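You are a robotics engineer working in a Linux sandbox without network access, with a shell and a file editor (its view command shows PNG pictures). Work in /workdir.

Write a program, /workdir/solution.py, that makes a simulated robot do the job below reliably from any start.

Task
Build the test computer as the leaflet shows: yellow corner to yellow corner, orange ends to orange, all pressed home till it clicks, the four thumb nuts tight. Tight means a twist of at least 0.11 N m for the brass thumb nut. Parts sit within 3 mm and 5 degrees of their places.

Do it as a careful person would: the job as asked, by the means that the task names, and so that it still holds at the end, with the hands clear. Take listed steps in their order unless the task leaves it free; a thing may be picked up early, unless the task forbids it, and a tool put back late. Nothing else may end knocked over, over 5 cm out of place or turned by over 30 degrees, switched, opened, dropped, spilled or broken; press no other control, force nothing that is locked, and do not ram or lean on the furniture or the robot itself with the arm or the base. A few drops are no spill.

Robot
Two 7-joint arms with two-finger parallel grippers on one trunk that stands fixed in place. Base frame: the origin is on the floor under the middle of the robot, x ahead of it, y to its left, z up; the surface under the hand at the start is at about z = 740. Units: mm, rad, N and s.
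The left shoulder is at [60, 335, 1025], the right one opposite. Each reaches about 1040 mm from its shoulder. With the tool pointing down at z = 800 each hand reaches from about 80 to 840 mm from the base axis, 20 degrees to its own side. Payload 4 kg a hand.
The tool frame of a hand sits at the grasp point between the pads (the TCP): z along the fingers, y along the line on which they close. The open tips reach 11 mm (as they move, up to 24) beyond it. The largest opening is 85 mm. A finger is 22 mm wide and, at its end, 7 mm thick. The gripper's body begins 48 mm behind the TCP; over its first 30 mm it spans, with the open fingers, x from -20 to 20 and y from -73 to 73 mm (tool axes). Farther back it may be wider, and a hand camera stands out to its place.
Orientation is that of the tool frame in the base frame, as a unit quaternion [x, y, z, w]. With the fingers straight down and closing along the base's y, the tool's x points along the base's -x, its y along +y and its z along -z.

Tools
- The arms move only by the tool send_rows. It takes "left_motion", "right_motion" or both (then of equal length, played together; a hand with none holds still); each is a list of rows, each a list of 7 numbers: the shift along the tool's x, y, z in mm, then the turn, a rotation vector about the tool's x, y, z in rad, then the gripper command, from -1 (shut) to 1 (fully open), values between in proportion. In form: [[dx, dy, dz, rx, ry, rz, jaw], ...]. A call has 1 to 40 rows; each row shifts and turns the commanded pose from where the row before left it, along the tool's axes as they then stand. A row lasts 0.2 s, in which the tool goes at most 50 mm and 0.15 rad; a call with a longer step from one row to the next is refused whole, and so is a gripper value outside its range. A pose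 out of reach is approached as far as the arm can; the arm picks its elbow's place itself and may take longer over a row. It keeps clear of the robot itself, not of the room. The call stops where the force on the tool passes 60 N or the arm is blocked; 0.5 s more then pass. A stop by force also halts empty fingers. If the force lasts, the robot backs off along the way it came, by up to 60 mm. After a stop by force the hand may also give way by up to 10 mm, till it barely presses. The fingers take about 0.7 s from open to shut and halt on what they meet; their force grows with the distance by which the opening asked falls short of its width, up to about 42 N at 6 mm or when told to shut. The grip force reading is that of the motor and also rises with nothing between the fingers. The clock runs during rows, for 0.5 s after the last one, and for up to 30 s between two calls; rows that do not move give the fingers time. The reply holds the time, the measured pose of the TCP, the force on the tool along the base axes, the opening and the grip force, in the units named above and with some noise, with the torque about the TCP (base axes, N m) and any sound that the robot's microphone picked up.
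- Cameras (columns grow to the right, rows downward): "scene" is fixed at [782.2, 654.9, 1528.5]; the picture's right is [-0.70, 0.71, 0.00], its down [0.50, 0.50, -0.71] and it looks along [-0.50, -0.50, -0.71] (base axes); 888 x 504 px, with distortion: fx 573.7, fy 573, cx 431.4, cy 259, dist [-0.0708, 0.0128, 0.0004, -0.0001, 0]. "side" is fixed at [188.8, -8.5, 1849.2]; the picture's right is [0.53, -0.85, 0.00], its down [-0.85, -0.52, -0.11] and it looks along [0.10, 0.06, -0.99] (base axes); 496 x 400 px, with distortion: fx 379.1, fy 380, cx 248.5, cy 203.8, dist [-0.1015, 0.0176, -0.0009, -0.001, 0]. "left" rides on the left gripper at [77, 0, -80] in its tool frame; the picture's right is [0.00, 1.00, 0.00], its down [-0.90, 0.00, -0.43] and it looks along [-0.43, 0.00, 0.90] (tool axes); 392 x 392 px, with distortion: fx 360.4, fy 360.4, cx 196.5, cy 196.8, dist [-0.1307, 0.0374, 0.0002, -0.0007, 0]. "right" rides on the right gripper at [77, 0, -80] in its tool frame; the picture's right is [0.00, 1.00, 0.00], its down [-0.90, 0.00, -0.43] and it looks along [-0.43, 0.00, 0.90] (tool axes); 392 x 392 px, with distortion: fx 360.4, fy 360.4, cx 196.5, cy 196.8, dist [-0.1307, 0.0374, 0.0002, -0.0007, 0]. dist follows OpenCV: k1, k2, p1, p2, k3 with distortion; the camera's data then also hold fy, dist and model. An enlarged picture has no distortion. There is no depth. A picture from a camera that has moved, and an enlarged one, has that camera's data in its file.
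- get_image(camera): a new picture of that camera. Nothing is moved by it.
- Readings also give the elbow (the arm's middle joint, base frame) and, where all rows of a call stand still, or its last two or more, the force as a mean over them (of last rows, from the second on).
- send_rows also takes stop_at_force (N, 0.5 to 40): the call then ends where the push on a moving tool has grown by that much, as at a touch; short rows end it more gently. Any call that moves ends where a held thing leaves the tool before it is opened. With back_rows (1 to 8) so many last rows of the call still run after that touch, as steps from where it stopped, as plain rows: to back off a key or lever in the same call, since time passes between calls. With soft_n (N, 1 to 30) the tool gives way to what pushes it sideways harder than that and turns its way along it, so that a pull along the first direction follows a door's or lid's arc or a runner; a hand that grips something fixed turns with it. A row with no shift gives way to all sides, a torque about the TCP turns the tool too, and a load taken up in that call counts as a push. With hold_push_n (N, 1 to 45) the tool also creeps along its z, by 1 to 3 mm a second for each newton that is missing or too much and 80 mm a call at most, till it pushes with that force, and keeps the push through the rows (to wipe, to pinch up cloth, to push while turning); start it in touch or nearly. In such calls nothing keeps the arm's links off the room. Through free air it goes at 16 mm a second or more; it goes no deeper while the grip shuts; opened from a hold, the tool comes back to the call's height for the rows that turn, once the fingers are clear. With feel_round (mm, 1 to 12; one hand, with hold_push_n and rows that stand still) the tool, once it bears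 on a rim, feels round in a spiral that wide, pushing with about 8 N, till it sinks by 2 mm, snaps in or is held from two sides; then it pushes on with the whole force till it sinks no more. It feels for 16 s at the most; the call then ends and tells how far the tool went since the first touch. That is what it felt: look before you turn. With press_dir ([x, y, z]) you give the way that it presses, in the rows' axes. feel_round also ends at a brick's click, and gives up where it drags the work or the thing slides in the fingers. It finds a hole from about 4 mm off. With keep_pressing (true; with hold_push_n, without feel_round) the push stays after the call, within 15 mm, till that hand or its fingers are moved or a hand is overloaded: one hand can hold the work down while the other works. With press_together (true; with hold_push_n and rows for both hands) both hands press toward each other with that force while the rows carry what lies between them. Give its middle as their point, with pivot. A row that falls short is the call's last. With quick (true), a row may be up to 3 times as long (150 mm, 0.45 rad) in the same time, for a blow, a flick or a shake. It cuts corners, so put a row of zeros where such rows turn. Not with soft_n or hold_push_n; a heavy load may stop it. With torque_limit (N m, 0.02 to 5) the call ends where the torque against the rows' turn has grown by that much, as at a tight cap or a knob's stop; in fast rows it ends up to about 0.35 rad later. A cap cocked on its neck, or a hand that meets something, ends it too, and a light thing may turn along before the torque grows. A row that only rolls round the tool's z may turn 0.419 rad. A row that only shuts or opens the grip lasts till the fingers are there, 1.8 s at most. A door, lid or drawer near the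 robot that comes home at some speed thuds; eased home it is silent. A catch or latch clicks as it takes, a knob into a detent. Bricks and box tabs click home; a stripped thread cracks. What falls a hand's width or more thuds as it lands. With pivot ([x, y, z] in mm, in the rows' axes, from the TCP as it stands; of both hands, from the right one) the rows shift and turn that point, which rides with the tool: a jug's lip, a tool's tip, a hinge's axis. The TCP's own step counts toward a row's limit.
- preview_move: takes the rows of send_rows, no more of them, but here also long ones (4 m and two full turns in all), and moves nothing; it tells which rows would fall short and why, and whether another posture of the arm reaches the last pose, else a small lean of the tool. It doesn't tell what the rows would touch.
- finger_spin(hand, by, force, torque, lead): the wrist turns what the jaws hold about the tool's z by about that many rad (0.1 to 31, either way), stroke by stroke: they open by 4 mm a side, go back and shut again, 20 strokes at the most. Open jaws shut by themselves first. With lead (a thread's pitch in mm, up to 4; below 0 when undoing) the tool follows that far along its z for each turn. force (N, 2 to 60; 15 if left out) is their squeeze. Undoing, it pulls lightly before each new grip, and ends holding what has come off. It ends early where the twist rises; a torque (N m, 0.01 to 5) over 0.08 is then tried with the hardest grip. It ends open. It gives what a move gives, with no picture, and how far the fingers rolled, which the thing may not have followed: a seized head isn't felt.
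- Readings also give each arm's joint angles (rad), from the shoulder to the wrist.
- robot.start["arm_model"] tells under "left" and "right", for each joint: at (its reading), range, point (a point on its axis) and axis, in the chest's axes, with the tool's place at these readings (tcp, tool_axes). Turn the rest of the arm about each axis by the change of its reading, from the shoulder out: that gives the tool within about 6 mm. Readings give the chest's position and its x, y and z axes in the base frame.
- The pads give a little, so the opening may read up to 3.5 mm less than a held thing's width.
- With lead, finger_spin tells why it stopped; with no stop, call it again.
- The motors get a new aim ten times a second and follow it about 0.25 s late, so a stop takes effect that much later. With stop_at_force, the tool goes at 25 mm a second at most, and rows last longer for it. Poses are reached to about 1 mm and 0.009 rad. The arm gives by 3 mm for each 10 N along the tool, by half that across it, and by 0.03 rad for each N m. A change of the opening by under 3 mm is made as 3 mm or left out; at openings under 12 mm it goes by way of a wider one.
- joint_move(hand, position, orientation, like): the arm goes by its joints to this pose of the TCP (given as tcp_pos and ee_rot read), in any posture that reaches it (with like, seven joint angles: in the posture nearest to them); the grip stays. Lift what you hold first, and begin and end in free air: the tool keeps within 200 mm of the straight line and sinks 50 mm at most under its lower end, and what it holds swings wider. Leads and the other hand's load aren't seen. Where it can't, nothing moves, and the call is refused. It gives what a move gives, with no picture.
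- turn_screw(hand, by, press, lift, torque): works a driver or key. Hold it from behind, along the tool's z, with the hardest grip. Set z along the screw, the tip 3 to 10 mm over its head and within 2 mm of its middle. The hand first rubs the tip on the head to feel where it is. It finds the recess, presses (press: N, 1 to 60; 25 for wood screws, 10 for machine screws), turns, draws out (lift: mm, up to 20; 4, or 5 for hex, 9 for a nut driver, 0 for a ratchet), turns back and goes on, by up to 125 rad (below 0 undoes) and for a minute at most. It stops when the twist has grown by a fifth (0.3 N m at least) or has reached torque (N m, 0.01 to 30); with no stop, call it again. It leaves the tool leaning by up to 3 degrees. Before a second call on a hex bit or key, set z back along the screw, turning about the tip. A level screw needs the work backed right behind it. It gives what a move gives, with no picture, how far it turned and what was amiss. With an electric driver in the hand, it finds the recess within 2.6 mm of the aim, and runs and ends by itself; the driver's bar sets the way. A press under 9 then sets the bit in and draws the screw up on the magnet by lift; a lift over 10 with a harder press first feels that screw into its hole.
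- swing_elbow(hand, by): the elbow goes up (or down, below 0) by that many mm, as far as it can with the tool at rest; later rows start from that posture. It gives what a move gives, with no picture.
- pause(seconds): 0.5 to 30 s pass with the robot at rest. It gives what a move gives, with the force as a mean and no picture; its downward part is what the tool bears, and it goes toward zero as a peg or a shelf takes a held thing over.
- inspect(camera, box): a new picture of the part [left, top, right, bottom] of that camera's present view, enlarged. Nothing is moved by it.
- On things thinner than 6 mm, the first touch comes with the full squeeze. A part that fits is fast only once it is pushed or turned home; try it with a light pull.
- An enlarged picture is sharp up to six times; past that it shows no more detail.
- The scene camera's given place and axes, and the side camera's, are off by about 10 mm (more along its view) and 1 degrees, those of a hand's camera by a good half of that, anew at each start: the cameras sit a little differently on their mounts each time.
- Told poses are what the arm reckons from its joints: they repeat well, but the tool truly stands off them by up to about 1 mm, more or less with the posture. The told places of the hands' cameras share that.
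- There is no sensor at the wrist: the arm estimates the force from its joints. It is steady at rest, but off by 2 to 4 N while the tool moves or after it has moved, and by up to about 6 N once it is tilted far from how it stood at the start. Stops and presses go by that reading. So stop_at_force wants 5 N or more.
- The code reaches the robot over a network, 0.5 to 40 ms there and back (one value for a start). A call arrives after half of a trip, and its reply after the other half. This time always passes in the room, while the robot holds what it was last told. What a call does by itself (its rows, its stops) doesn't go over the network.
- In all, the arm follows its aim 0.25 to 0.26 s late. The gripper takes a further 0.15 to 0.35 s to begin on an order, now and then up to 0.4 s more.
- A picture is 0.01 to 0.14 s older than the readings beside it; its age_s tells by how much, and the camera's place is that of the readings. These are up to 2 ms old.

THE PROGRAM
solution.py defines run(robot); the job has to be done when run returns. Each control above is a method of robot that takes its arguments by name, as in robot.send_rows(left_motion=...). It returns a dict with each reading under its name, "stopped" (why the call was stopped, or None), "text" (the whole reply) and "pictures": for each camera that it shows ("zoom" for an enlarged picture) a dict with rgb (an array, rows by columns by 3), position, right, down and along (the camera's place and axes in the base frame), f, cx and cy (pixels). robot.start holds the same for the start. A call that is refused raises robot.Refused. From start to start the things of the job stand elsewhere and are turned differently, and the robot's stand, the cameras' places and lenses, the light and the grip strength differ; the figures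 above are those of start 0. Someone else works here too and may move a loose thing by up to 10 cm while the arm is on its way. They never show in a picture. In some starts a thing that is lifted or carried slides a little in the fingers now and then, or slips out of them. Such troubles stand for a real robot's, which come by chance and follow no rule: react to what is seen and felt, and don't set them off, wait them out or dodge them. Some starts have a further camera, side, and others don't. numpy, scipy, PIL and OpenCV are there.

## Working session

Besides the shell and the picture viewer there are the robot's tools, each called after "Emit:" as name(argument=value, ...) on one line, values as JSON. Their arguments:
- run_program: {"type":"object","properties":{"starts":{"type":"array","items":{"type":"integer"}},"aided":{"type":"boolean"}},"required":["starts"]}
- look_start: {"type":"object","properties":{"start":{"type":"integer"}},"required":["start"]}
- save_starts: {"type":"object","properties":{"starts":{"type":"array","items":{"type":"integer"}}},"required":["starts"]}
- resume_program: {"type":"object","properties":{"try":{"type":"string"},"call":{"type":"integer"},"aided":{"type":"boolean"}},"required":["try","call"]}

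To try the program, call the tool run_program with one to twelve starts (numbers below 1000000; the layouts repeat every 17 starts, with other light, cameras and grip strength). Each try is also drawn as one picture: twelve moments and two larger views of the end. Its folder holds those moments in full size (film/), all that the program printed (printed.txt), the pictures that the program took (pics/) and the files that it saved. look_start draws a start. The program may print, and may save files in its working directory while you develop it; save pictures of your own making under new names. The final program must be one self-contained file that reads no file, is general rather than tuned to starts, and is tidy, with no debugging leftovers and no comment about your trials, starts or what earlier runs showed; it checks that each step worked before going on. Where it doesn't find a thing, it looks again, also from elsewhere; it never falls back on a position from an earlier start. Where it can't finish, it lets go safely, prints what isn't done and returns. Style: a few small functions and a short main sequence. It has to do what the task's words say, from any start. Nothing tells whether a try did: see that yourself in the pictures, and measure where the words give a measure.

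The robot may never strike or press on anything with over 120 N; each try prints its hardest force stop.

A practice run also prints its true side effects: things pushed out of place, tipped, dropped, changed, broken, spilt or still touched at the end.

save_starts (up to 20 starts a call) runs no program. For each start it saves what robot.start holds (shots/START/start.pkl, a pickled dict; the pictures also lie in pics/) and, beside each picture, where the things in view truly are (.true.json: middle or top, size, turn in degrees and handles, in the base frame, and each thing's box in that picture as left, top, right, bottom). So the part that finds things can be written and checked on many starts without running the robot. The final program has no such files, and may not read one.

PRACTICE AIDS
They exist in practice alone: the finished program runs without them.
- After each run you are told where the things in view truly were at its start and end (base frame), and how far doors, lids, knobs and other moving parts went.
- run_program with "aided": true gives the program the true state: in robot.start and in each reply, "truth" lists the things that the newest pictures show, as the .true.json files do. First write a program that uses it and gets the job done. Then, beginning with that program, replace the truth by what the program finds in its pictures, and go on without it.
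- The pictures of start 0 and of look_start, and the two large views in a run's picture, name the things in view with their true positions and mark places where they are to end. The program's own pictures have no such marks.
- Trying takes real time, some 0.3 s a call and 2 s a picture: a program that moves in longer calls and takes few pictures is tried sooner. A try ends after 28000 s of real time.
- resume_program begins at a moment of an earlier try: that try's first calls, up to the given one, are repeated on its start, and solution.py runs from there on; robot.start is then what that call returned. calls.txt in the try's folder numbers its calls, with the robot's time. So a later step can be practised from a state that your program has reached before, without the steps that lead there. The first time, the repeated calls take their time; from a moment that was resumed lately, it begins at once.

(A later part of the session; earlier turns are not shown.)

```bash
cd /workdir; cat w/src/d_arm.py w/src/e_bench.py
```

```text
# ---------------------------------------------------------------- one arm with its gripper and camera

class Linkage:
    """The kinematics of one arm, in the base frame."""

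    def __init__(self, start, side):
        model, chest = start["arm_model"][side], np.array(start["chest position"])
        self.zero, self.limits = np.array(model["at"]), np.array(model["range"])
        self.points, self.axes = np.array(model["point"]) + chest, unit(np.array(model["axis"]))
        self.tool = shift(*(chest + model["tcp"]))
        self.tool[:3, :3] = np.array(model["tool_axes"]).T
        self.shoulder = self.points[1]

    def forward(self, q):
        """The tool's pose, and a point and the direction of each joint's axis."""
        turns = Rotation.from_rotvec(self.axes * (q - self.zero)[:, None]).as_matrix()
        R, t, points, axes = np.eye(3), np.zeros(3), np.zeros((7, 3)), np.zeros((7, 3))
        for i in range(7):
            points[i], axes[i] = R @ self.points[i] + t, R @ self.axes[i]
            R = R @ turns[i]
            t = points[i] - R @ self.points[i]
        T = shift(*t)
        T[:3, :3] = R
        return T @ self.tool, points, axes

    def solve(self, T):
        """Joint angles with the elbow up that reach T well inside their ranges, or None."""
        wrist = carry(T, (0, 0, -310)) - self.shoulder
        length = np.linalg.norm(wrist)
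        if not 255 < length < 722:
            return None
        bend = np.arccos((length ** 2 - 421 ** 2 - 314 ** 2) / (2 * 421 * 314))
        lean = np.arccos(wrist[2] / length) - np.arcsin(314 * np.sin(bend) / length)
        q = np.array([np.arctan2(wrist[1], wrist[0]) * self.axes[0, 2], lean, 0, bend, 0, np.pi - lean - bend, 0])
        for _ in range(25):
            now, points, axes = self.forward(q)
            error = np.r_[(T[:3, 3] - now[:3, 3]) / 300, untwist(T @ inv(now))[3:]]
            if np.abs(error).max() < 1e-3:
                q = (q + np.pi) % (2 * np.pi) - np.pi
                if q[5] < 0:
                    q[4:] = (q[4:] * (1, -1, 1) + (2 * np.pi, np.pi, 2 * np.pi)) % (2 * np.pi) - np.pi
                room = np.minimum(q - self.limits[:, 0], self.limits[:, 1] - q)
                return q if np.all(room > (0.3, 0.2, 0, 0.04, 0.3, 0.1, 0.25)) and q[5] > 0.3 else None
            J = np.delete(np.c_[np.cross(axes, now[:3, 3] - points) / 300, axes], 2, axis=0)
            step = np.linalg.solve(J @ J.T + 1e-3 * np.eye(6), J @ error)
            q += np.insert(step / max(1, np.abs(step).max()), 2, 0)
        return None

    def limbs(self, q):
        """The upper arm and the forearm as boxes."""
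        _, points, axes = self.forward(q)
        rows = []
        for A, B, hinge in ((points[1], points[3], axes[1]), (points[3], points[5], axes[3])):
            along = unit(B - A)
            across = unit(np.cross(along, hinge))
            rows.append(np.r_[(A + B) / 2, 48, 68, np.linalg.norm(B - A) / 2 + 45, across, np.cross(along, across), along])
        return np.array(rows)

    def raised(self, T, height):
        """The pose that much higher, drawn in as far as the arm's length asks."""
        wrist = carry(T, (0, 0, -310)) + (0, 0, height) - self.shoulder
        excess = np.linalg.norm(wrist[:2]) - np.sqrt(max(715 ** 2 - wrist[2] ** 2, 0))
        return shift(*-unit(wrist[:2]) * np.clip(excess, 0, height), height) @ T

    def sweep(self, A, qa, B, qb):
        """Tool poses with their joint angles from A to B, along a straight line in joint angles."""
        fine = [self.forward(qa + (qb - qa) * s)[0] for s in np.linspace(0, 1, 9)]
        n = int(max(max(d / 45, a / 7.8) for d, a in map(apart, fine, fine[1:])) * 8) + 1
        first, last = untwist(inv(fine[0]) @ A), untwist(inv(fine[-1]) @ B)
        return [(self.forward(qa + (qb - qa) * s)[0] @ twist(first + (last - first) * s), qa + (qb - qa) * s) for s in np.linspace(0, 1, n + 1)[1:]]


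MOUNT = shift(77, 0, -80) @ turn("y", -25.45) @ turn("z", 90)
REST, BERTH = np.array([-0.4, 0.05, 0, 1.65, 0, 1.44, 0]), Solid([box(230, 230, (-310, 125))])


def bare(narrow, wide):
    """The solids of an empty gripper, with their poses in the tool's frame."""
    return [(fingers(narrow, wide), SAME), (WRIST, SAME)]


class Link:
    """The robot with its latest readings."""

    def __init__(self, robot):
        self.robot, self.readings, self.clicks = robot, robot.start, 0

    def act(self, control, **arguments):
        try:
            self.readings = getattr(self.robot, control)(**arguments)
        except self.robot.Refused as refusal:
            raise Trouble(f"{control} was refused: {refusal}")
        self.clicks += len(re.findall("snap|click", str(self.readings.get("heard"))))
        return self.readings


class Hand:
    def __init__(self, link, side):
        self.link, self.side = link, side
        self.arm = Linkage(link.readings, side)
        self.lens = link.readings["pictures"][side]
        self.mount, self.white, self.opening, self.tare = MOUNT, cast(self.lens["rgb"]), 85.0, 0.0
        self.part = self.move = self.held = self.barred = None

    def read(self, name):
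        return np.array(self.link.readings[f"{self.side}_{name}"], float)

    def tool(self):
        T = shift(*self.read("tcp_pos"))
        T[:3, :3] = Rotation.from_quat(self.read("ee_rot")).as_matrix()
        return T

    def send(self, steps, **options):
        rows = [[*map(float, step), self.opening / 42.5 - 1] for step in steps]
        reply = self.link.act("send_rows", **{f"{self.side}_motion": rows}, **options)
        if "left the tool" in str(reply["stopped"]):
            self.link.act("pause", seconds=1.5)
        if self.part and self.read("width") < 1.5:
            part, self.part = self.part, None
            part.last = self.tool() @ self.held
            raise Trouble(f"the {part.name} has left the fingers")
        return reply

    def follow(self, poses, stride=48, rest=1, **options):
        """Move through the poses; gives the last reply."""
        poses, steps = [self.tool(), *poses], []
        for A, B in zip(poses, poses[1:]):
            v = untwist(inv(A) @ B)
            n = int(np.ceil(max(np.linalg.norm(v[:3]) / stride, np.linalg.norm(v[3:]) / 0.145) - 1e-4))
            steps += [np.r_[v[:3] / n @ twist(v * i / n)[:3, :3], v[3:] / n] for i in range(n)]
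        steps += [np.zeros(6)] * max(rest, not steps)
        for i in range(0, len(steps), 40):
            reply = self.send(steps[i:i + 40], **options)
            if reply["stopped"]:
                break
        return reply

    def settle(self, T):
        """Go to T in a straight line, take out what is left of the error and note the force that reads there."""
        for _ in range(3):
            self.follow([T], stride=12)
            distance, angle = apart(self.tool(), T)
            if distance < 0.35 and angle < 0.3:
                break
        self.tare = self.read("ft_force")[2]

    def feel(self, T, force, stride=1.2):
        """Creep toward T till the push has grown by force; tells whether it did."""
        return bool(self.follow([T], stride, rest=0, stop_at_force=force)["stopped"])

    def push(self, force):
        """Bear straight down with that force, giving way sideways, then ease off to a light touch."""
        down = (-self.tool()[2, :3]).tolist()
        self.send([np.zeros(6)] * 6, hold_push_n=force, press_dir=down, soft_n=3)
        self.send([np.zeros(6)] * 3, hold_push_n=5, press_dir=down)

    def comes_free(self):
        """Pull lightly upward; tells whether what is held follows, else eases off again."""
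        start = self.tool()
        self.follow([shift(z=6.5) @ start], stride=3, rest=3)
        if self.read("ft_force")[2] > self.tare - 9:
            return True
        self.follow([start], stride=3)
        self.push(5)
        return False

    def resting_place(self):
        return self.arm.forward(np.r_[REST[:6], np.clip(self.read("joint angles")[6], -2.5, 2.5)])[0]

    def cross(self, poses, stride):
        """Follow a long way in stages, raising the elbow wherever it has sunk."""
        for stage in np.array_split(poses, len(poses) // 22 + 1):
            if len(poses) > 6 and abs(self.read("joint angles")[2]) > 0.5:
                self.link.act("swing_elbow", hand=self.side, by=300)
            stopped = self.follow(stage, stride)["stopped"]
            if stopped:
                self.follow([], rest=4)
                raise Trouble(f"the {self.side} arm was stopped: {stopped}")

    def load(self, with_part=True):
        """The solids that ride with the tool, with their poses in its frame."""
        width = round(float(self.read("width")))
        return bare(width, width) + ([(self.part.solid, self.held)] if self.part and with_part else [])

    def boxes(self):
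        return np.vstack([self.arm.limbs(self.read("joint angles")), *(solid.at(self.tool() @ T) for solid, T in self.load())])

    def set_jaws(self, opening):
        if opening != self.opening:
            self.opening = float(opening)
            self.send([np.zeros(6)])

    def look(self, point, radius, screens=()):
        """An enlarged picture of a ball round the point."""
        ray = carry(inv(self.tool() @ self.mount), point)
        flat, (k1, k2) = ray[:2] / ray[2], self.lens["dist"][:2]
        square = min(flat @ flat, 1.0)
        centre = self.lens["f"] * flat * (1 + k1 * square + k2 * square ** 2) + (self.lens["cx"], self.lens["cy"])
        size = np.array(self.lens["rgb"].shape[1::-1])
        half = np.clip(self.lens["f"] * radius / ray[2], 32, size.min() / 2)
        centre = np.clip(centre, half, size - half)
        window = [int(round(v)) for v in (*(centre - half), *(centre + half))]
        picture = self.link.robot.inspect(camera=self.side, box=window)["pictures"]["zoom"]
        T = shift(*self.read("tcp_pos"))
        T[:3, :3] = Rotation.from_matrix(np.c_[picture["right"], picture["down"], picture["along"]] @ MOUNT[:3, :3].T).as_matrix()
        view = View(picture, T @ self.mount, self.white, screens)
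        view.hand, view.tool = self, T
        return view


def viewpoint(point, distance, bearing, slant):
    """The tool pose from which the camera sees the point, looking toward bearing at slant degrees from plumb."""
    return shift(*point) @ turn("z", bearing) @ turn("y", -slant) @ DOWN @ turn("z", 90) @ shift(z=-distance) @ inv(MOUNT)


# ---------------------------------------------------------------- the bench and the ways across it

BRUSH = 1.2  # by how much a fingertip may brush the mat or the table
ALOFT = 895  # the height from which an empty hand passes over the tallest part


class Bench:
    """What is known so far: the frame of the seated board, the parts and the hands."""

    def __init__(self, robot):
        self.link = Link(robot)
        self.hands = [Hand(self.link, side) for side in ("left", "right")]
        self.parts, self.frame = kit_parts(), None
        self.leaflet = LEAFLET_STRIP, shift(200, 0, TABLE) @ turn("y", -66)
        self.board, self.active, self.before = self.parts[0], None, None
        for hand in self.hands:
            self.other(hand).barred = np.vstack([hand.arm.limbs(REST), BERTH.at(hand.arm.forward(REST)[0])])

    def other(self, hand):
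        return self.hands[hand is self.hands[0]]

    def things(self, *without):
        """Solids with their poses: the furnishings and the parts that lie or sit somewhere."""
        known = [(TRUNK, SAME)] + [(p.solid, p.pose) for p in self.parts if p.pose is not None and p not in without]
        if self.frame is None:
            return known + [(UNSEEN, SAME)]
        fixed = (PLATE, SAME), (HOLDERS, SAME), (FLOORING, shift(z=-BRUSH)), (FURNITURE, SAME), self.leaflet
        return known + [(solid, self.frame @ T) for solid, T in fixed]

    def carried(self, *without):
        return [(solid, hand.tool() @ T) for hand in self.hands for solid, T in hand.load(hand.part not in without)]

    def obstacles(self, *without):
        return np.vstack([solid.at(T) for solid, T in self.things(*without)])

    def goals(self, part):
        return [(self.board.pose if self.board.seated else self.frame) @ part.seat @ turn("z", degrees) for degrees in part.turns]

    def goal(self, part, near):
        return min(self.goals(part), key=lambda goal: apart(goal, near)[1])

    def in_place(self, part, T):
        """Whether a part at T sits in its place, though it may not be fast yet."""
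        offset = inv(self.goal(part, T)) @ T
        yaw, tilt = apart(SAME, offset)[1] * (part.solid is not NUT), 180 - slant(offset)
        return np.linalg.norm(offset[:2, 3]) < 2.5 and offset[2, 3] < 2.5 + NUT_REST * (part.solid is NUT) and max(yaw, tilt) < 4

    def likelihood(self, part, T):
        """A factor for how well a part can be at T: neither sunk into a known thing nor afloat."""
        solid, berths = part.solid, self.goals(part) + [self.frame @ part.home @ turn("z", a) for a in ROUND if part.home is not None]
        if any(distance < 5 and angle < 20 for distance, angle in (apart(T, berth) for berth in berths)):
            return 1
        points = carry(T, np.vstack([solid.edge_points(solid.edges, T[:3, 3]), solid.patches[0]]))
        sunk = np.any([other.hides(*(carry(inv(P), points + (0, 0, z)) for z in (1.2, 14)), -0.5) for other, P in self.things(part)], axis=0).mean()
        return 0.3 if sunk > 0.4 else 0.6 if sunk > 0.04 or gaps(solid.at(T), self.obstacles(part))[0] > 4 else 1

    def screens(self, hand, point, radius, *without):
        """The pieces of known things that may hide a ball round the point from the hand's camera."""
        eye, near = (hand.tool() @ hand.mount)[:3, 3], []
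        for solid, T in self.things(*without) + self.carried(*without):
            start, end = carry(inv(T), [eye, point])
            line = np.linspace(start, end, 12)[:, None]
            away = np.linalg.norm(np.maximum(np.abs(line - solid.pieces[:, :3]) - solid.pieces[:, 3:6], 0), axis=2)
            close = (away < np.linspace(10, radius + 10, 12)[:, None]).any(0)
            if close.any() and solid not in (FLOORING, FURNITURE, UNSEEN, WRIST, *without):
                near.append((Solid(solid.pieces[close]), T))
        return near

    def look(self, hand, point, radius, *without):
        return hand.look(point, radius, self.screens(hand, point, radius * 1.4, *without))


def clearance(T, obstacles, load):
    return min(gaps(solid.at(T @ place), obstacles)[0] - 6 * (solid is WRIST) for solid, place in load)


def room(hand, T, obstacles, load, q=None, own=3):
    """The least gap round the load and the arm with the tool at T; below zero if out of reach."""
    gap = clearance(T, obstacles, load)
    if gap > -1:
        q = hand.arm.solve(T) if q is None else q
        gap = -99 if q is None else min(gap, gaps(hand.arm.limbs(q), obstacles[own:])[0] - 10)
    return gap


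def posture(hand, T, obstacles):
    """The joint angles at T, if there, backed off and raised the arm is clear of things and of the other's resting place."""
    for P in (T @ shift(z=-50), hand.arm.raised(T, 40), T):
        q = hand.arm.solve(P)
        if q is None or q[0] > 1.25:
            return None
        limbs = hand.arm.limbs(q)
        if gaps(limbs, obstacles[3:]) < 12 or gaps(np.vstack([limbs, WRIST.at(P)]), hand.barred) < 20:
            return None
    return q


def effort(hand, *postures):
    """How much the arm has to swing to go through these postures, and to reach across the trunk."""
    swings = np.abs(np.diff([hand.read("joint angles"), *postures], axis=0)).max(1)
    return swings.sum() + 15 * sum(max(q[0] - 0.55, 0) for q in postures)


def line(A, B, step=15):
    v = untwist(inv(A) @ B)
    return [A @ twist(v * s) for s in np.linspace(0, 1, int(max(np.linalg.norm(v[:3]), 150 * np.linalg.norm(v[3:])) / step) + 2)[1:]]


def route(bench, hand, T, margin):
    """Tool poses that lead to T, by that margin over whatever is in between; None if there is no such way."""
    start, load, q, obstacles = hand.tool(), hand.load(), hand.read("joint angles"), bench.obstacles()
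    other, ends = bench.other(hand).boxes(), ((start, q), (T, hand.arm.solve(T)))
    tight = [min(room(hand, P, obstacles, load, angles), 10) - 1 for P, angles in ends]
    parted = min(margin, *(room(hand, P, other, load, angles, 0) - 1 for P, angles in ends))

    def free(P, angles, need=None):
        need = need or min(margin, *(gap + max(apart(P, end)[0] - 15, 0) / 8 for gap, end in zip(tight, (start, T))))
        return room(hand, P, obstacles, load, angles) > need and room(hand, P, other, load, angles, 0) > parted

    aloft = ALOFT if not hand.part and apart(start, T)[0] > 100 else 0
    for level in sorted(min(start[2, 3], T[2, 3]) + np.arange(0, 360, 20), key=lambda level: level < aloft) if tight[1] > -2 else ():
        A, B = (hand.arm.raised(P, max(level - P[2, 3], 0)) for P in (start, T))
        qa, qb = q if level <= start[2, 3] else hand.arm.solve(A), hand.arm.solve(B)
        if qa is not None and qb is not None:
            across = hand.arm.sweep(A, qa, B, qb)
            plumb = [(P, qa, min(tight[0], 2.5)) for P in line(start, A)] + [(P, qb, min(tight[1], 2.5)) for P in line(B, T)]
            if all(free(*step) for step in across + plumb):
                return [A, *(P for P, _ in across), T]
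    return None


def pass_to(bench, hand, T):
    """Take the tool toward T, slowly if the only way is narrow; tells whether there was a way."""
    for margin, stride in ((20, 48), (6, 15)):
        if way := route(bench, hand, T, margin):
            hand.cross(way, stride)
            return True
    return False


def park(bench, hand):
    """Take the hand to its resting place; tells whether it went there."""
    return apart(hand.tool(), hand.resting_place())[0] > 20 and pass_to(bench, hand, hand.resting_place())


def travel(bench, hand, T):
    """Bring the tool to T through free air, with the other arm out of the way unless it holds something."""
    if hand.arm.solve(T) is None:
        raise Trouble(f"out of the {hand.side} arm's reach")
    bench.active = hand
    if not bench.other(hand).part:
        park(bench, bench.other(hand))
    if room(hand, T, bench.other(hand).boxes(), hand.load(), own=0) < 2:
        raise Trouble("the other arm is in the way")
    for _ in range(3):
        if not (pass_to(bench, hand, T) or park(bench, hand) and pass_to(bench, hand, T)):
            raise Trouble(f"no free way for the {hand.side} arm")
        distance, angle = apart(hand.tool(), T)
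        if distance < 3 and angle < 2:
            return
    raise Trouble(f"the {hand.side} arm did not arrive")
```

```bash
cd /workdir; cat w/src/h_skills.py w/src/z_main.py
```

```text
# ---------------------------------------------------------------- taking hold and letting go

RESTING, FIXED, UPRIGHT = (5, 5, 0.05, 1, 1, 5), (1, 1, 0.1, 0.1, 0.1, 0.2), (2, 2, 0.05, 0.1, 0.1, 0.1)


def approach(bench, hand, T, opening):
    hand.set_jaws(min(opening, hand.opening))
    travel(bench, hand, T)
    hand.set_jaws(opening)


def withdraw(hand, opening):
    """Open the fingers and back off along them; a held part stays where it is."""
    part, tool, hand.part = hand.part, hand.tool(), None
    if part:
        part.pose = tool @ hand.held
    hand.set_jaws(opening)
    hand.follow([tool @ shift(z=-12)], stride=6, rest=0)
    hand.follow([tool @ shift(z=-50)], stride=20, rest=2)


def grasp(bench, part, move):
    """Close the hand on the part after a last look at it."""
    hand, grip = move.hand, move.grip
    part.tire_of(grip)
    approach(bench, hand, part.pose @ move.place @ shift(z=-50), move.opening)
    pose, score = refit(bench, hand, part.solid, part.pose, RESTING, 5, [part], hand.tool() if bench.other(hand).part else SAME)
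    if score < SEEN:
        raise Trouble(f"the {part.name} is not where it was")
    T, bite = pose @ move.place, 1.0 * (part.solid is PROCESSOR)  # the rounded fingertips ride over a rim that they barely meet
    for side in (0, 0.7, -0.7):
        hand.settle(T @ shift(y=side, z=-36))
        blocked = any(hand.feel(T @ shift(y=side, z=bite), 9, stride) for stride in (3, 1.2)) and apart(hand.tool(), T)[0] > 2
        if not blocked:
            hand.set_jaws(0)
            break
    if blocked or not -4 < hand.read("width") - grip.width < 3 + 0.04 * grip.width:
        withdraw(hand, move.opening)
        raise Trouble(f"the fingers missed the {part.name}")
    hand.part, hand.move, hand.held = part, move, inv(move.place)
    hand.held[[0, 2], 3] += (inv(hand.tool()) @ T)[[0, 2], 3]


def take(bench, part, move):
    grasp(bench, part, move)
    part.lose()
    hand, T = move.hand, move.hand.tool()
    if not hand.comes_free() or hand.feel(shift(z=part.travel + 8) @ T, 25, 3):
        withdraw(hand, move.opening)
        part.seated = bool(part.presses) and bench.in_place(part, part.last)
        raise Trouble(f"the {part.name} is fast")
    hand.follow([shift(z=part.travel + 40) @ T], stride=24)
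    if (inward := TABLE_EDGE + 120 - (inv(bench.frame) @ T)[0, 3]) > 10:
        pass_to(bench, hand, shift(x=inward) @ hand.tool())


def hand_over(bench, first, second):
    giver, part = first.hand, first.hand.part
    travel(bench, giver, first.goal @ inv(giver.held))
    giver.follow([])
    check_hold(bench, giver, True)
    part.pose = giver.tool() @ giver.held
    try:
        grasp(bench, part, second)
        withdraw(giver, first.release)
    finally:
        part.pose = None


def set_down(bench, hand, pose, opening):
    part, T = hand.part, pose @ inv(hand.held)
    travel(bench, hand, shift(z=25) @ T)
    hand.feel(shift(z=-2) @ T, 7, 2)
    withdraw(hand, opening)
    part.lose()


def nudge(bench, part, move):
    hand, T = move.hand, part.pose @ move.place
    approach(bench, hand, shift(z=30) @ T, 0)
    hand.settle(shift(z=20) @ T)
    if not hand.feel(T, 7, 2):
        hand.feel(move.goal @ move.place, 12, 3)
        part.pose = move.goal
    hand.follow([shift(z=40) @ hand.tool()], stride=10)
    part.lose()


def put_away(bench, hand):
    """Lay the held part back where it was taken, else on a free part of the mat, else on whatever is under it."""
    planner = Planner(bench, hand.part)
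    for pose in itertools.chain([shift(z=1) @ hand.part.last], planner.rests(hand.part.last), planner.rests(hand.tool() @ hand.held)):
        T = pose @ inv(hand.held)
        (cost,), (opening,) = access(T, np.zeros((1, 3)), hand.move.grip.width, planner.obstacles)
        if np.isfinite(cost) and posture(hand, T, planner.obstacles) is not None:
            with contextlib.suppress(Trouble):
                set_down(bench, hand, pose, opening)
        if not hand.part:
            return
    with contextlib.suppress(Trouble):
        hand.feel(shift(z=-300) @ hand.tool(), 7, 4)
        withdraw(hand, hand.move.release)


def check_hold(bench, hand, doubt):
    """Measure how the part sits in the fingers; where that is in doubt, with the other camera as well."""
    part, tool, grip = hand.part, hand.tool(), hand.move.grip
    solid, was = part.solid, tool @ hand.held
    T, score = refit(bench, hand, solid, was, (2, 0.15, 0.05, 0.7, 2, 0.7), 2, [part], tool @ SIGHT_PLACE)
    distance, angle = apart(was @ shift(*solid.middle), T @ shift(*solid.middle))
    if doubt or score < SEEN or distance > 1.5 or angle > 3.7:
        point, radius, pinch = carry(was, solid.middle), solid.radius + 15, tool @ shift(z=tip_reach(grip.width) - 5)
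        views = [bench.look(hand, point, radius, part), *survey(bench, point, radius, 2, part, slants=(70, 55, 85, 40))]
        slips = [pinch @ turn("y", degrees) @ inv(pinch) @ was @ turn("z", roll)
                 for degrees in range(-40, 41, 2) for roll in (range(-75, 91, 15) if grip.rolls else [0])]
        guesses = [T, *search(solid, slips, views, (10, 0, 14), solid.radius / 50 + 0.4, 6, tool)]
        loose, axes = (5, 0.15, 5, 0.7, 10, 0.7 + 15 * grip.rolls), tool @ turn("y", np.degrees(np.arctan2(*hand.held[[0, 2], 2])))
        T, score = max((fit(solid, guess, views, 1.5, loose, 0.3, 16, axes) for guess in guesses), key=lambda found: found[1])
    if score > 0.7 * SEEN:
        hand.held = inv(tool) @ T


# ---------------------------------------------------------------- fitting and pressing home

SPOTS = 1.35 * np.array([(0, 0), (1, 0), (0, -1), (-1, 0), (0, 1), (1, -1), (-1, -1), (-1, 1), (1, 1)])


def aim(bench, hand, doubt):
    """Hover over the held part's place and find that place anew; gives the part's pose there."""
    part, goal = hand.part, bench.goal(hand.part, hand.move.goal)
    for rise, unsure in ((70, True), (0, False))[not doubt:]:
        travel(bench, hand, shift(z=part.travel + 18 + rise) @ goal @ inv(hand.held))
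        hand.follow([])
        check_hold(bench, hand, unsure)
    if part.solid is NUT:
        T, score = refit(bench, hand, STUD, goal, UPRIGHT, 2.5 + 2 * doubt, [bench.board, PLATE])
        return shift(z=NUT_REST) @ (T if score > SEEN else goal)
    base = next(other for other in bench.parts if other.solid is (COOLER if part.solid is FAN else BOARD))
    if base is not part:
        T, score = refit(bench, hand, base.solid, base.pose, FIXED, 1.5 + 3 * doubt, [base], focus=(goal[:3, 3], 80))
        if score > SEEN:
            return T @ inv(base.pose) @ goal
    return goal


def insert(hand, T, firmly):
    """Lower the held part toward T and push on if it gives way; gives its heights over T at the touch and at the end."""
    def offset():
        return hand.tool()[:3, 3] - T[:3, 3]

    part, clicks = hand.part, hand.link.clicks
    hand.feel(shift(z=-8) @ T, 7)
    touch = offset()[2]
    if part.presses:
        hand.push(TRIAL)
        if hand.link.clicks == clicks and (firmly or offset()[2] < max(touch - 0.7, part.travel - 1.5)):
            hand.push(part.force)
    return touch, offset()[2]


def try_spots(hand, T, doubt):
    """Try the spots round T till the held part goes in, or slides in the fingers; tells whether it went in."""
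    part, clicks, rim, hover = hand.part, hand.link.clicks, 0, hand.part.travel + 8
    for spot in SPOTS if doubt else SPOTS[:5]:
        hand.settle(shift(*spot, hover) @ T)
        touch, end = insert(hand, shift(*spot) @ T, doubt)
        if (part.presses and hand.link.clicks > clicks) or abs(touch) < 2.2:
            return True
        if not hand.comes_free():
            hand.push(part.force + 4 if part.presses else 5)
            return True
        rim, hover = max(rim, touch), max(rim, touch, part.travel) + 3.5
        hand.follow([shift(*spot, hover) @ T], stride=8)
        if end < rim - 2:
            break
    return False


def place(bench, hand):
    """Bring the held part into its place and let go of it; after a miss it is measured anew."""
    part = hand.part
    for doubt in (part.solid is BEEPER, True, True):
        goal = aim(bench, hand, doubt)
        T = goal @ inv(hand.held)
        if room(hand, T, bench.obstacles(), hand.load(False)) < -2.5:
            raise Trouble(f"the {part.name} has slid too far in the fingers")
        travel(bench, hand, shift(z=part.travel + 14) @ T)
        if try_spots(hand, T, doubt):
            withdraw(hand, hand.move.release)
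            part.pose = goal
            return
        hand.follow([shift(z=part.travel + 18) @ T], stride=8)
    raise Trouble(f"the {part.name} does not go into its place")


def press(bench, part):
    """Press the part home with the fingertips, till it clicks."""
    obstacles, clicks = bench.obstacles(part), bench.link.clicks
    poses = [(hand, part.pose @ place, width) for hand in bench.hands for place, width in part.presses]
    ways = [(effort(hand, q) + (hand is not bench.active), hand, T, width) for hand, T, width in poses
            if clearance(T, obstacles, bare(width, width)) > 1 and (q := posture(hand, T, obstacles)) is not None]
    if not ways:
        raise Trouble(f"no room to press the {part.name}")
    _, hand, T, width = min(ways, key=lambda way: way[0])
    approach(bench, hand, shift(z=25) @ T, width)
    for force in (30, 40):
        if bench.link.clicks == clicks:
            hand.settle(shift(z=7) @ T)
            hand.feel(shift(z=-force / 2) @ T, force)
    hand.follow([shift(z=35) @ T], stride=12)
    if bench.link.clicks == clicks:
        raise Trouble(f"the {part.name} did not click")


def check_seat(bench, part):
    confirm(bench, part)
    if part.pose is None or not bench.in_place(part, part.pose):
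        raise Trouble(f"the {part.name} is not in its place")


# ---------------------------------------------------------------- tightening

def free_swing(hand, pose, obstacles):
    """The longest run of upright grips that the hand can roll through clockwise round a nut."""
    poses = [pose @ turn("z", -a) @ shift(z=9.7 + tip_reach(16)) @ DOWN for a in range(0, 360, 8)]
    free = [clearance(T, obstacles, bare(14, 24)) > 2 and posture(hand, T, obstacles) is not None for T in poses]
    runs = [[T for _, T in run] for ok, run in itertools.groupby(zip(free * 2, poses * 2), key=lambda pair: pair[0]) if ok]
    return max(runs, key=len, default=[])[:30]


def run_down(hand, stroke, total):
    """Roll a nut on in strokes, with a grip so light that it slips once the nut bears."""
    n, rows = int(stroke / 0.41) + 1, []
    for opening, sign in ((13.5, 1), (24, -1)):
        rows += [[0, 0, 0, 0, 0, sign * stroke / n * (i > 0), opening / 42.5 - 1] for i in range(n + 1)]
    strokes, batch = int(total / stroke) + 1, 40 // len(rows)
    for done in range(0, strokes, batch):
        if hand.link.act("send_rows", **{f"{hand.side}_motion": rows * min(batch, strokes - done)})["stopped"]:
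            raise Trouble("the hand was stopped while it turned a nut")


def tighten(bench, nut):
    seat = shift(*nut.pose[:2, 3], bench.goals(nut)[0][2, 3])
    hand, swing = max(((hand, free_swing(hand, seat, bench.obstacles(nut))) for hand in bench.hands),
                      key=lambda way: len(way[1]) + 4 * (way[0] is bench.active))
    if len(swing) < 4:
        raise Trouble("no room to turn the nut")
    approach(bench, hand, shift(z=30) @ swing[0], 24)
    pose, score = refit(bench, hand, NUT, nut.pose, UPRIGHT, 3, [nut])
    if score < SEEN:
        raise Trouble("the nut is not on its stud")
    start, stroke = shift(*(pose - seat)[:2, 3]) @ swing[0], np.radians(8 * (len(swing) - 1))
    for total in (44, 8, 8, 16):
        hand.settle(start)
        run_down(hand, stroke, total)
        hand.settle(start)
        tight = "twist" in str(bench.link.act("finger_spin", hand=hand.side, by=min(stroke, 1.2), force=20, torque=0.16, lead=0.7)["stopped"])
        if tight:
            break
    withdraw(hand, 25)
    if not tight:
        raise Trouble("the nut does not come tight")
    nut.pose = seat


# ---------------------------------------------------------------- the job

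def find(bench, part):
    for _ in range(3):
        with contextlib.suppress(Trouble):
            watch(bench)
            locate(bench, [part])
        if part.pose is not None:
            return
    raise Trouble(f"the {part.name} was not found")


def fetch(bench, part):
    """Get the part into a hand, with a grip that suits its place; gives that hand."""
    for _ in range(4):
        moves, ready = Planner(bench, part).plan()
        if moves[0].grip is None:
            nudge(bench, part, moves[0])
        else:
            take(bench, part, moves[0])
            if len(moves) > 1:
                hand_over(bench, *moves)
            if ready:
                return moves[-1].hand
            set_down(bench, moves[0].hand, moves[0].goal, moves[0].release)
        find(bench, part)
    raise Trouble(f"the {part.name} does not come to lie well")


def mount(bench, part, anew):
    """Bring the part to its place, if it is not there or is to be taken anew, and make it fast."""
    clicks = bench.link.clicks
    if anew or not bench.in_place(part, part.pose):
        hand = fetch(bench, part)
        clicks = bench.link.clicks
        place(bench, hand)
    if part.solid is NUT:
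        tighten(bench, part)
    elif not part.presses or bench.link.clicks == clicks:
        check_seat(bench, part)
        if part.presses:
            press(bench, part)
    part.seated = True


def build_in(bench, part):
    """Mount a part; after a mishap lay it down, look again and start over."""
    remember_board(bench)
    for attempt in range(1, 11):
        find(bench, part)
        try:
            mount(bench, part, anew=attempt % 2)
        except Trouble as trouble:
            print(f"Attempt {attempt}: {trouble}.")
        if part.seated:
            return
        for hand in bench.hands:
            if hand.part:
                put_away(bench, hand)
        part.lose()
        part.troubled = True
    raise Trouble(f"the {part.name} could not be mounted")


def run(robot):
    bench = Bench(robot)
    try:
        for hand in bench.hands:
            calibrate(hand)
        find_kit(bench)
        find_leaflet(bench)
        take_stock(bench)
        for part in bench.parts:
            build_in(bench, part)
        print("The computer is built.")
    except Trouble as trouble:
        print(f"Stopped: {trouble}. Not mounted: {', '.join(part.name for part in bench.parts if not part.seated)}.")
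    for hand in bench.hands:
        with contextlib.suppress(Trouble):
            park(bench, hand)
```

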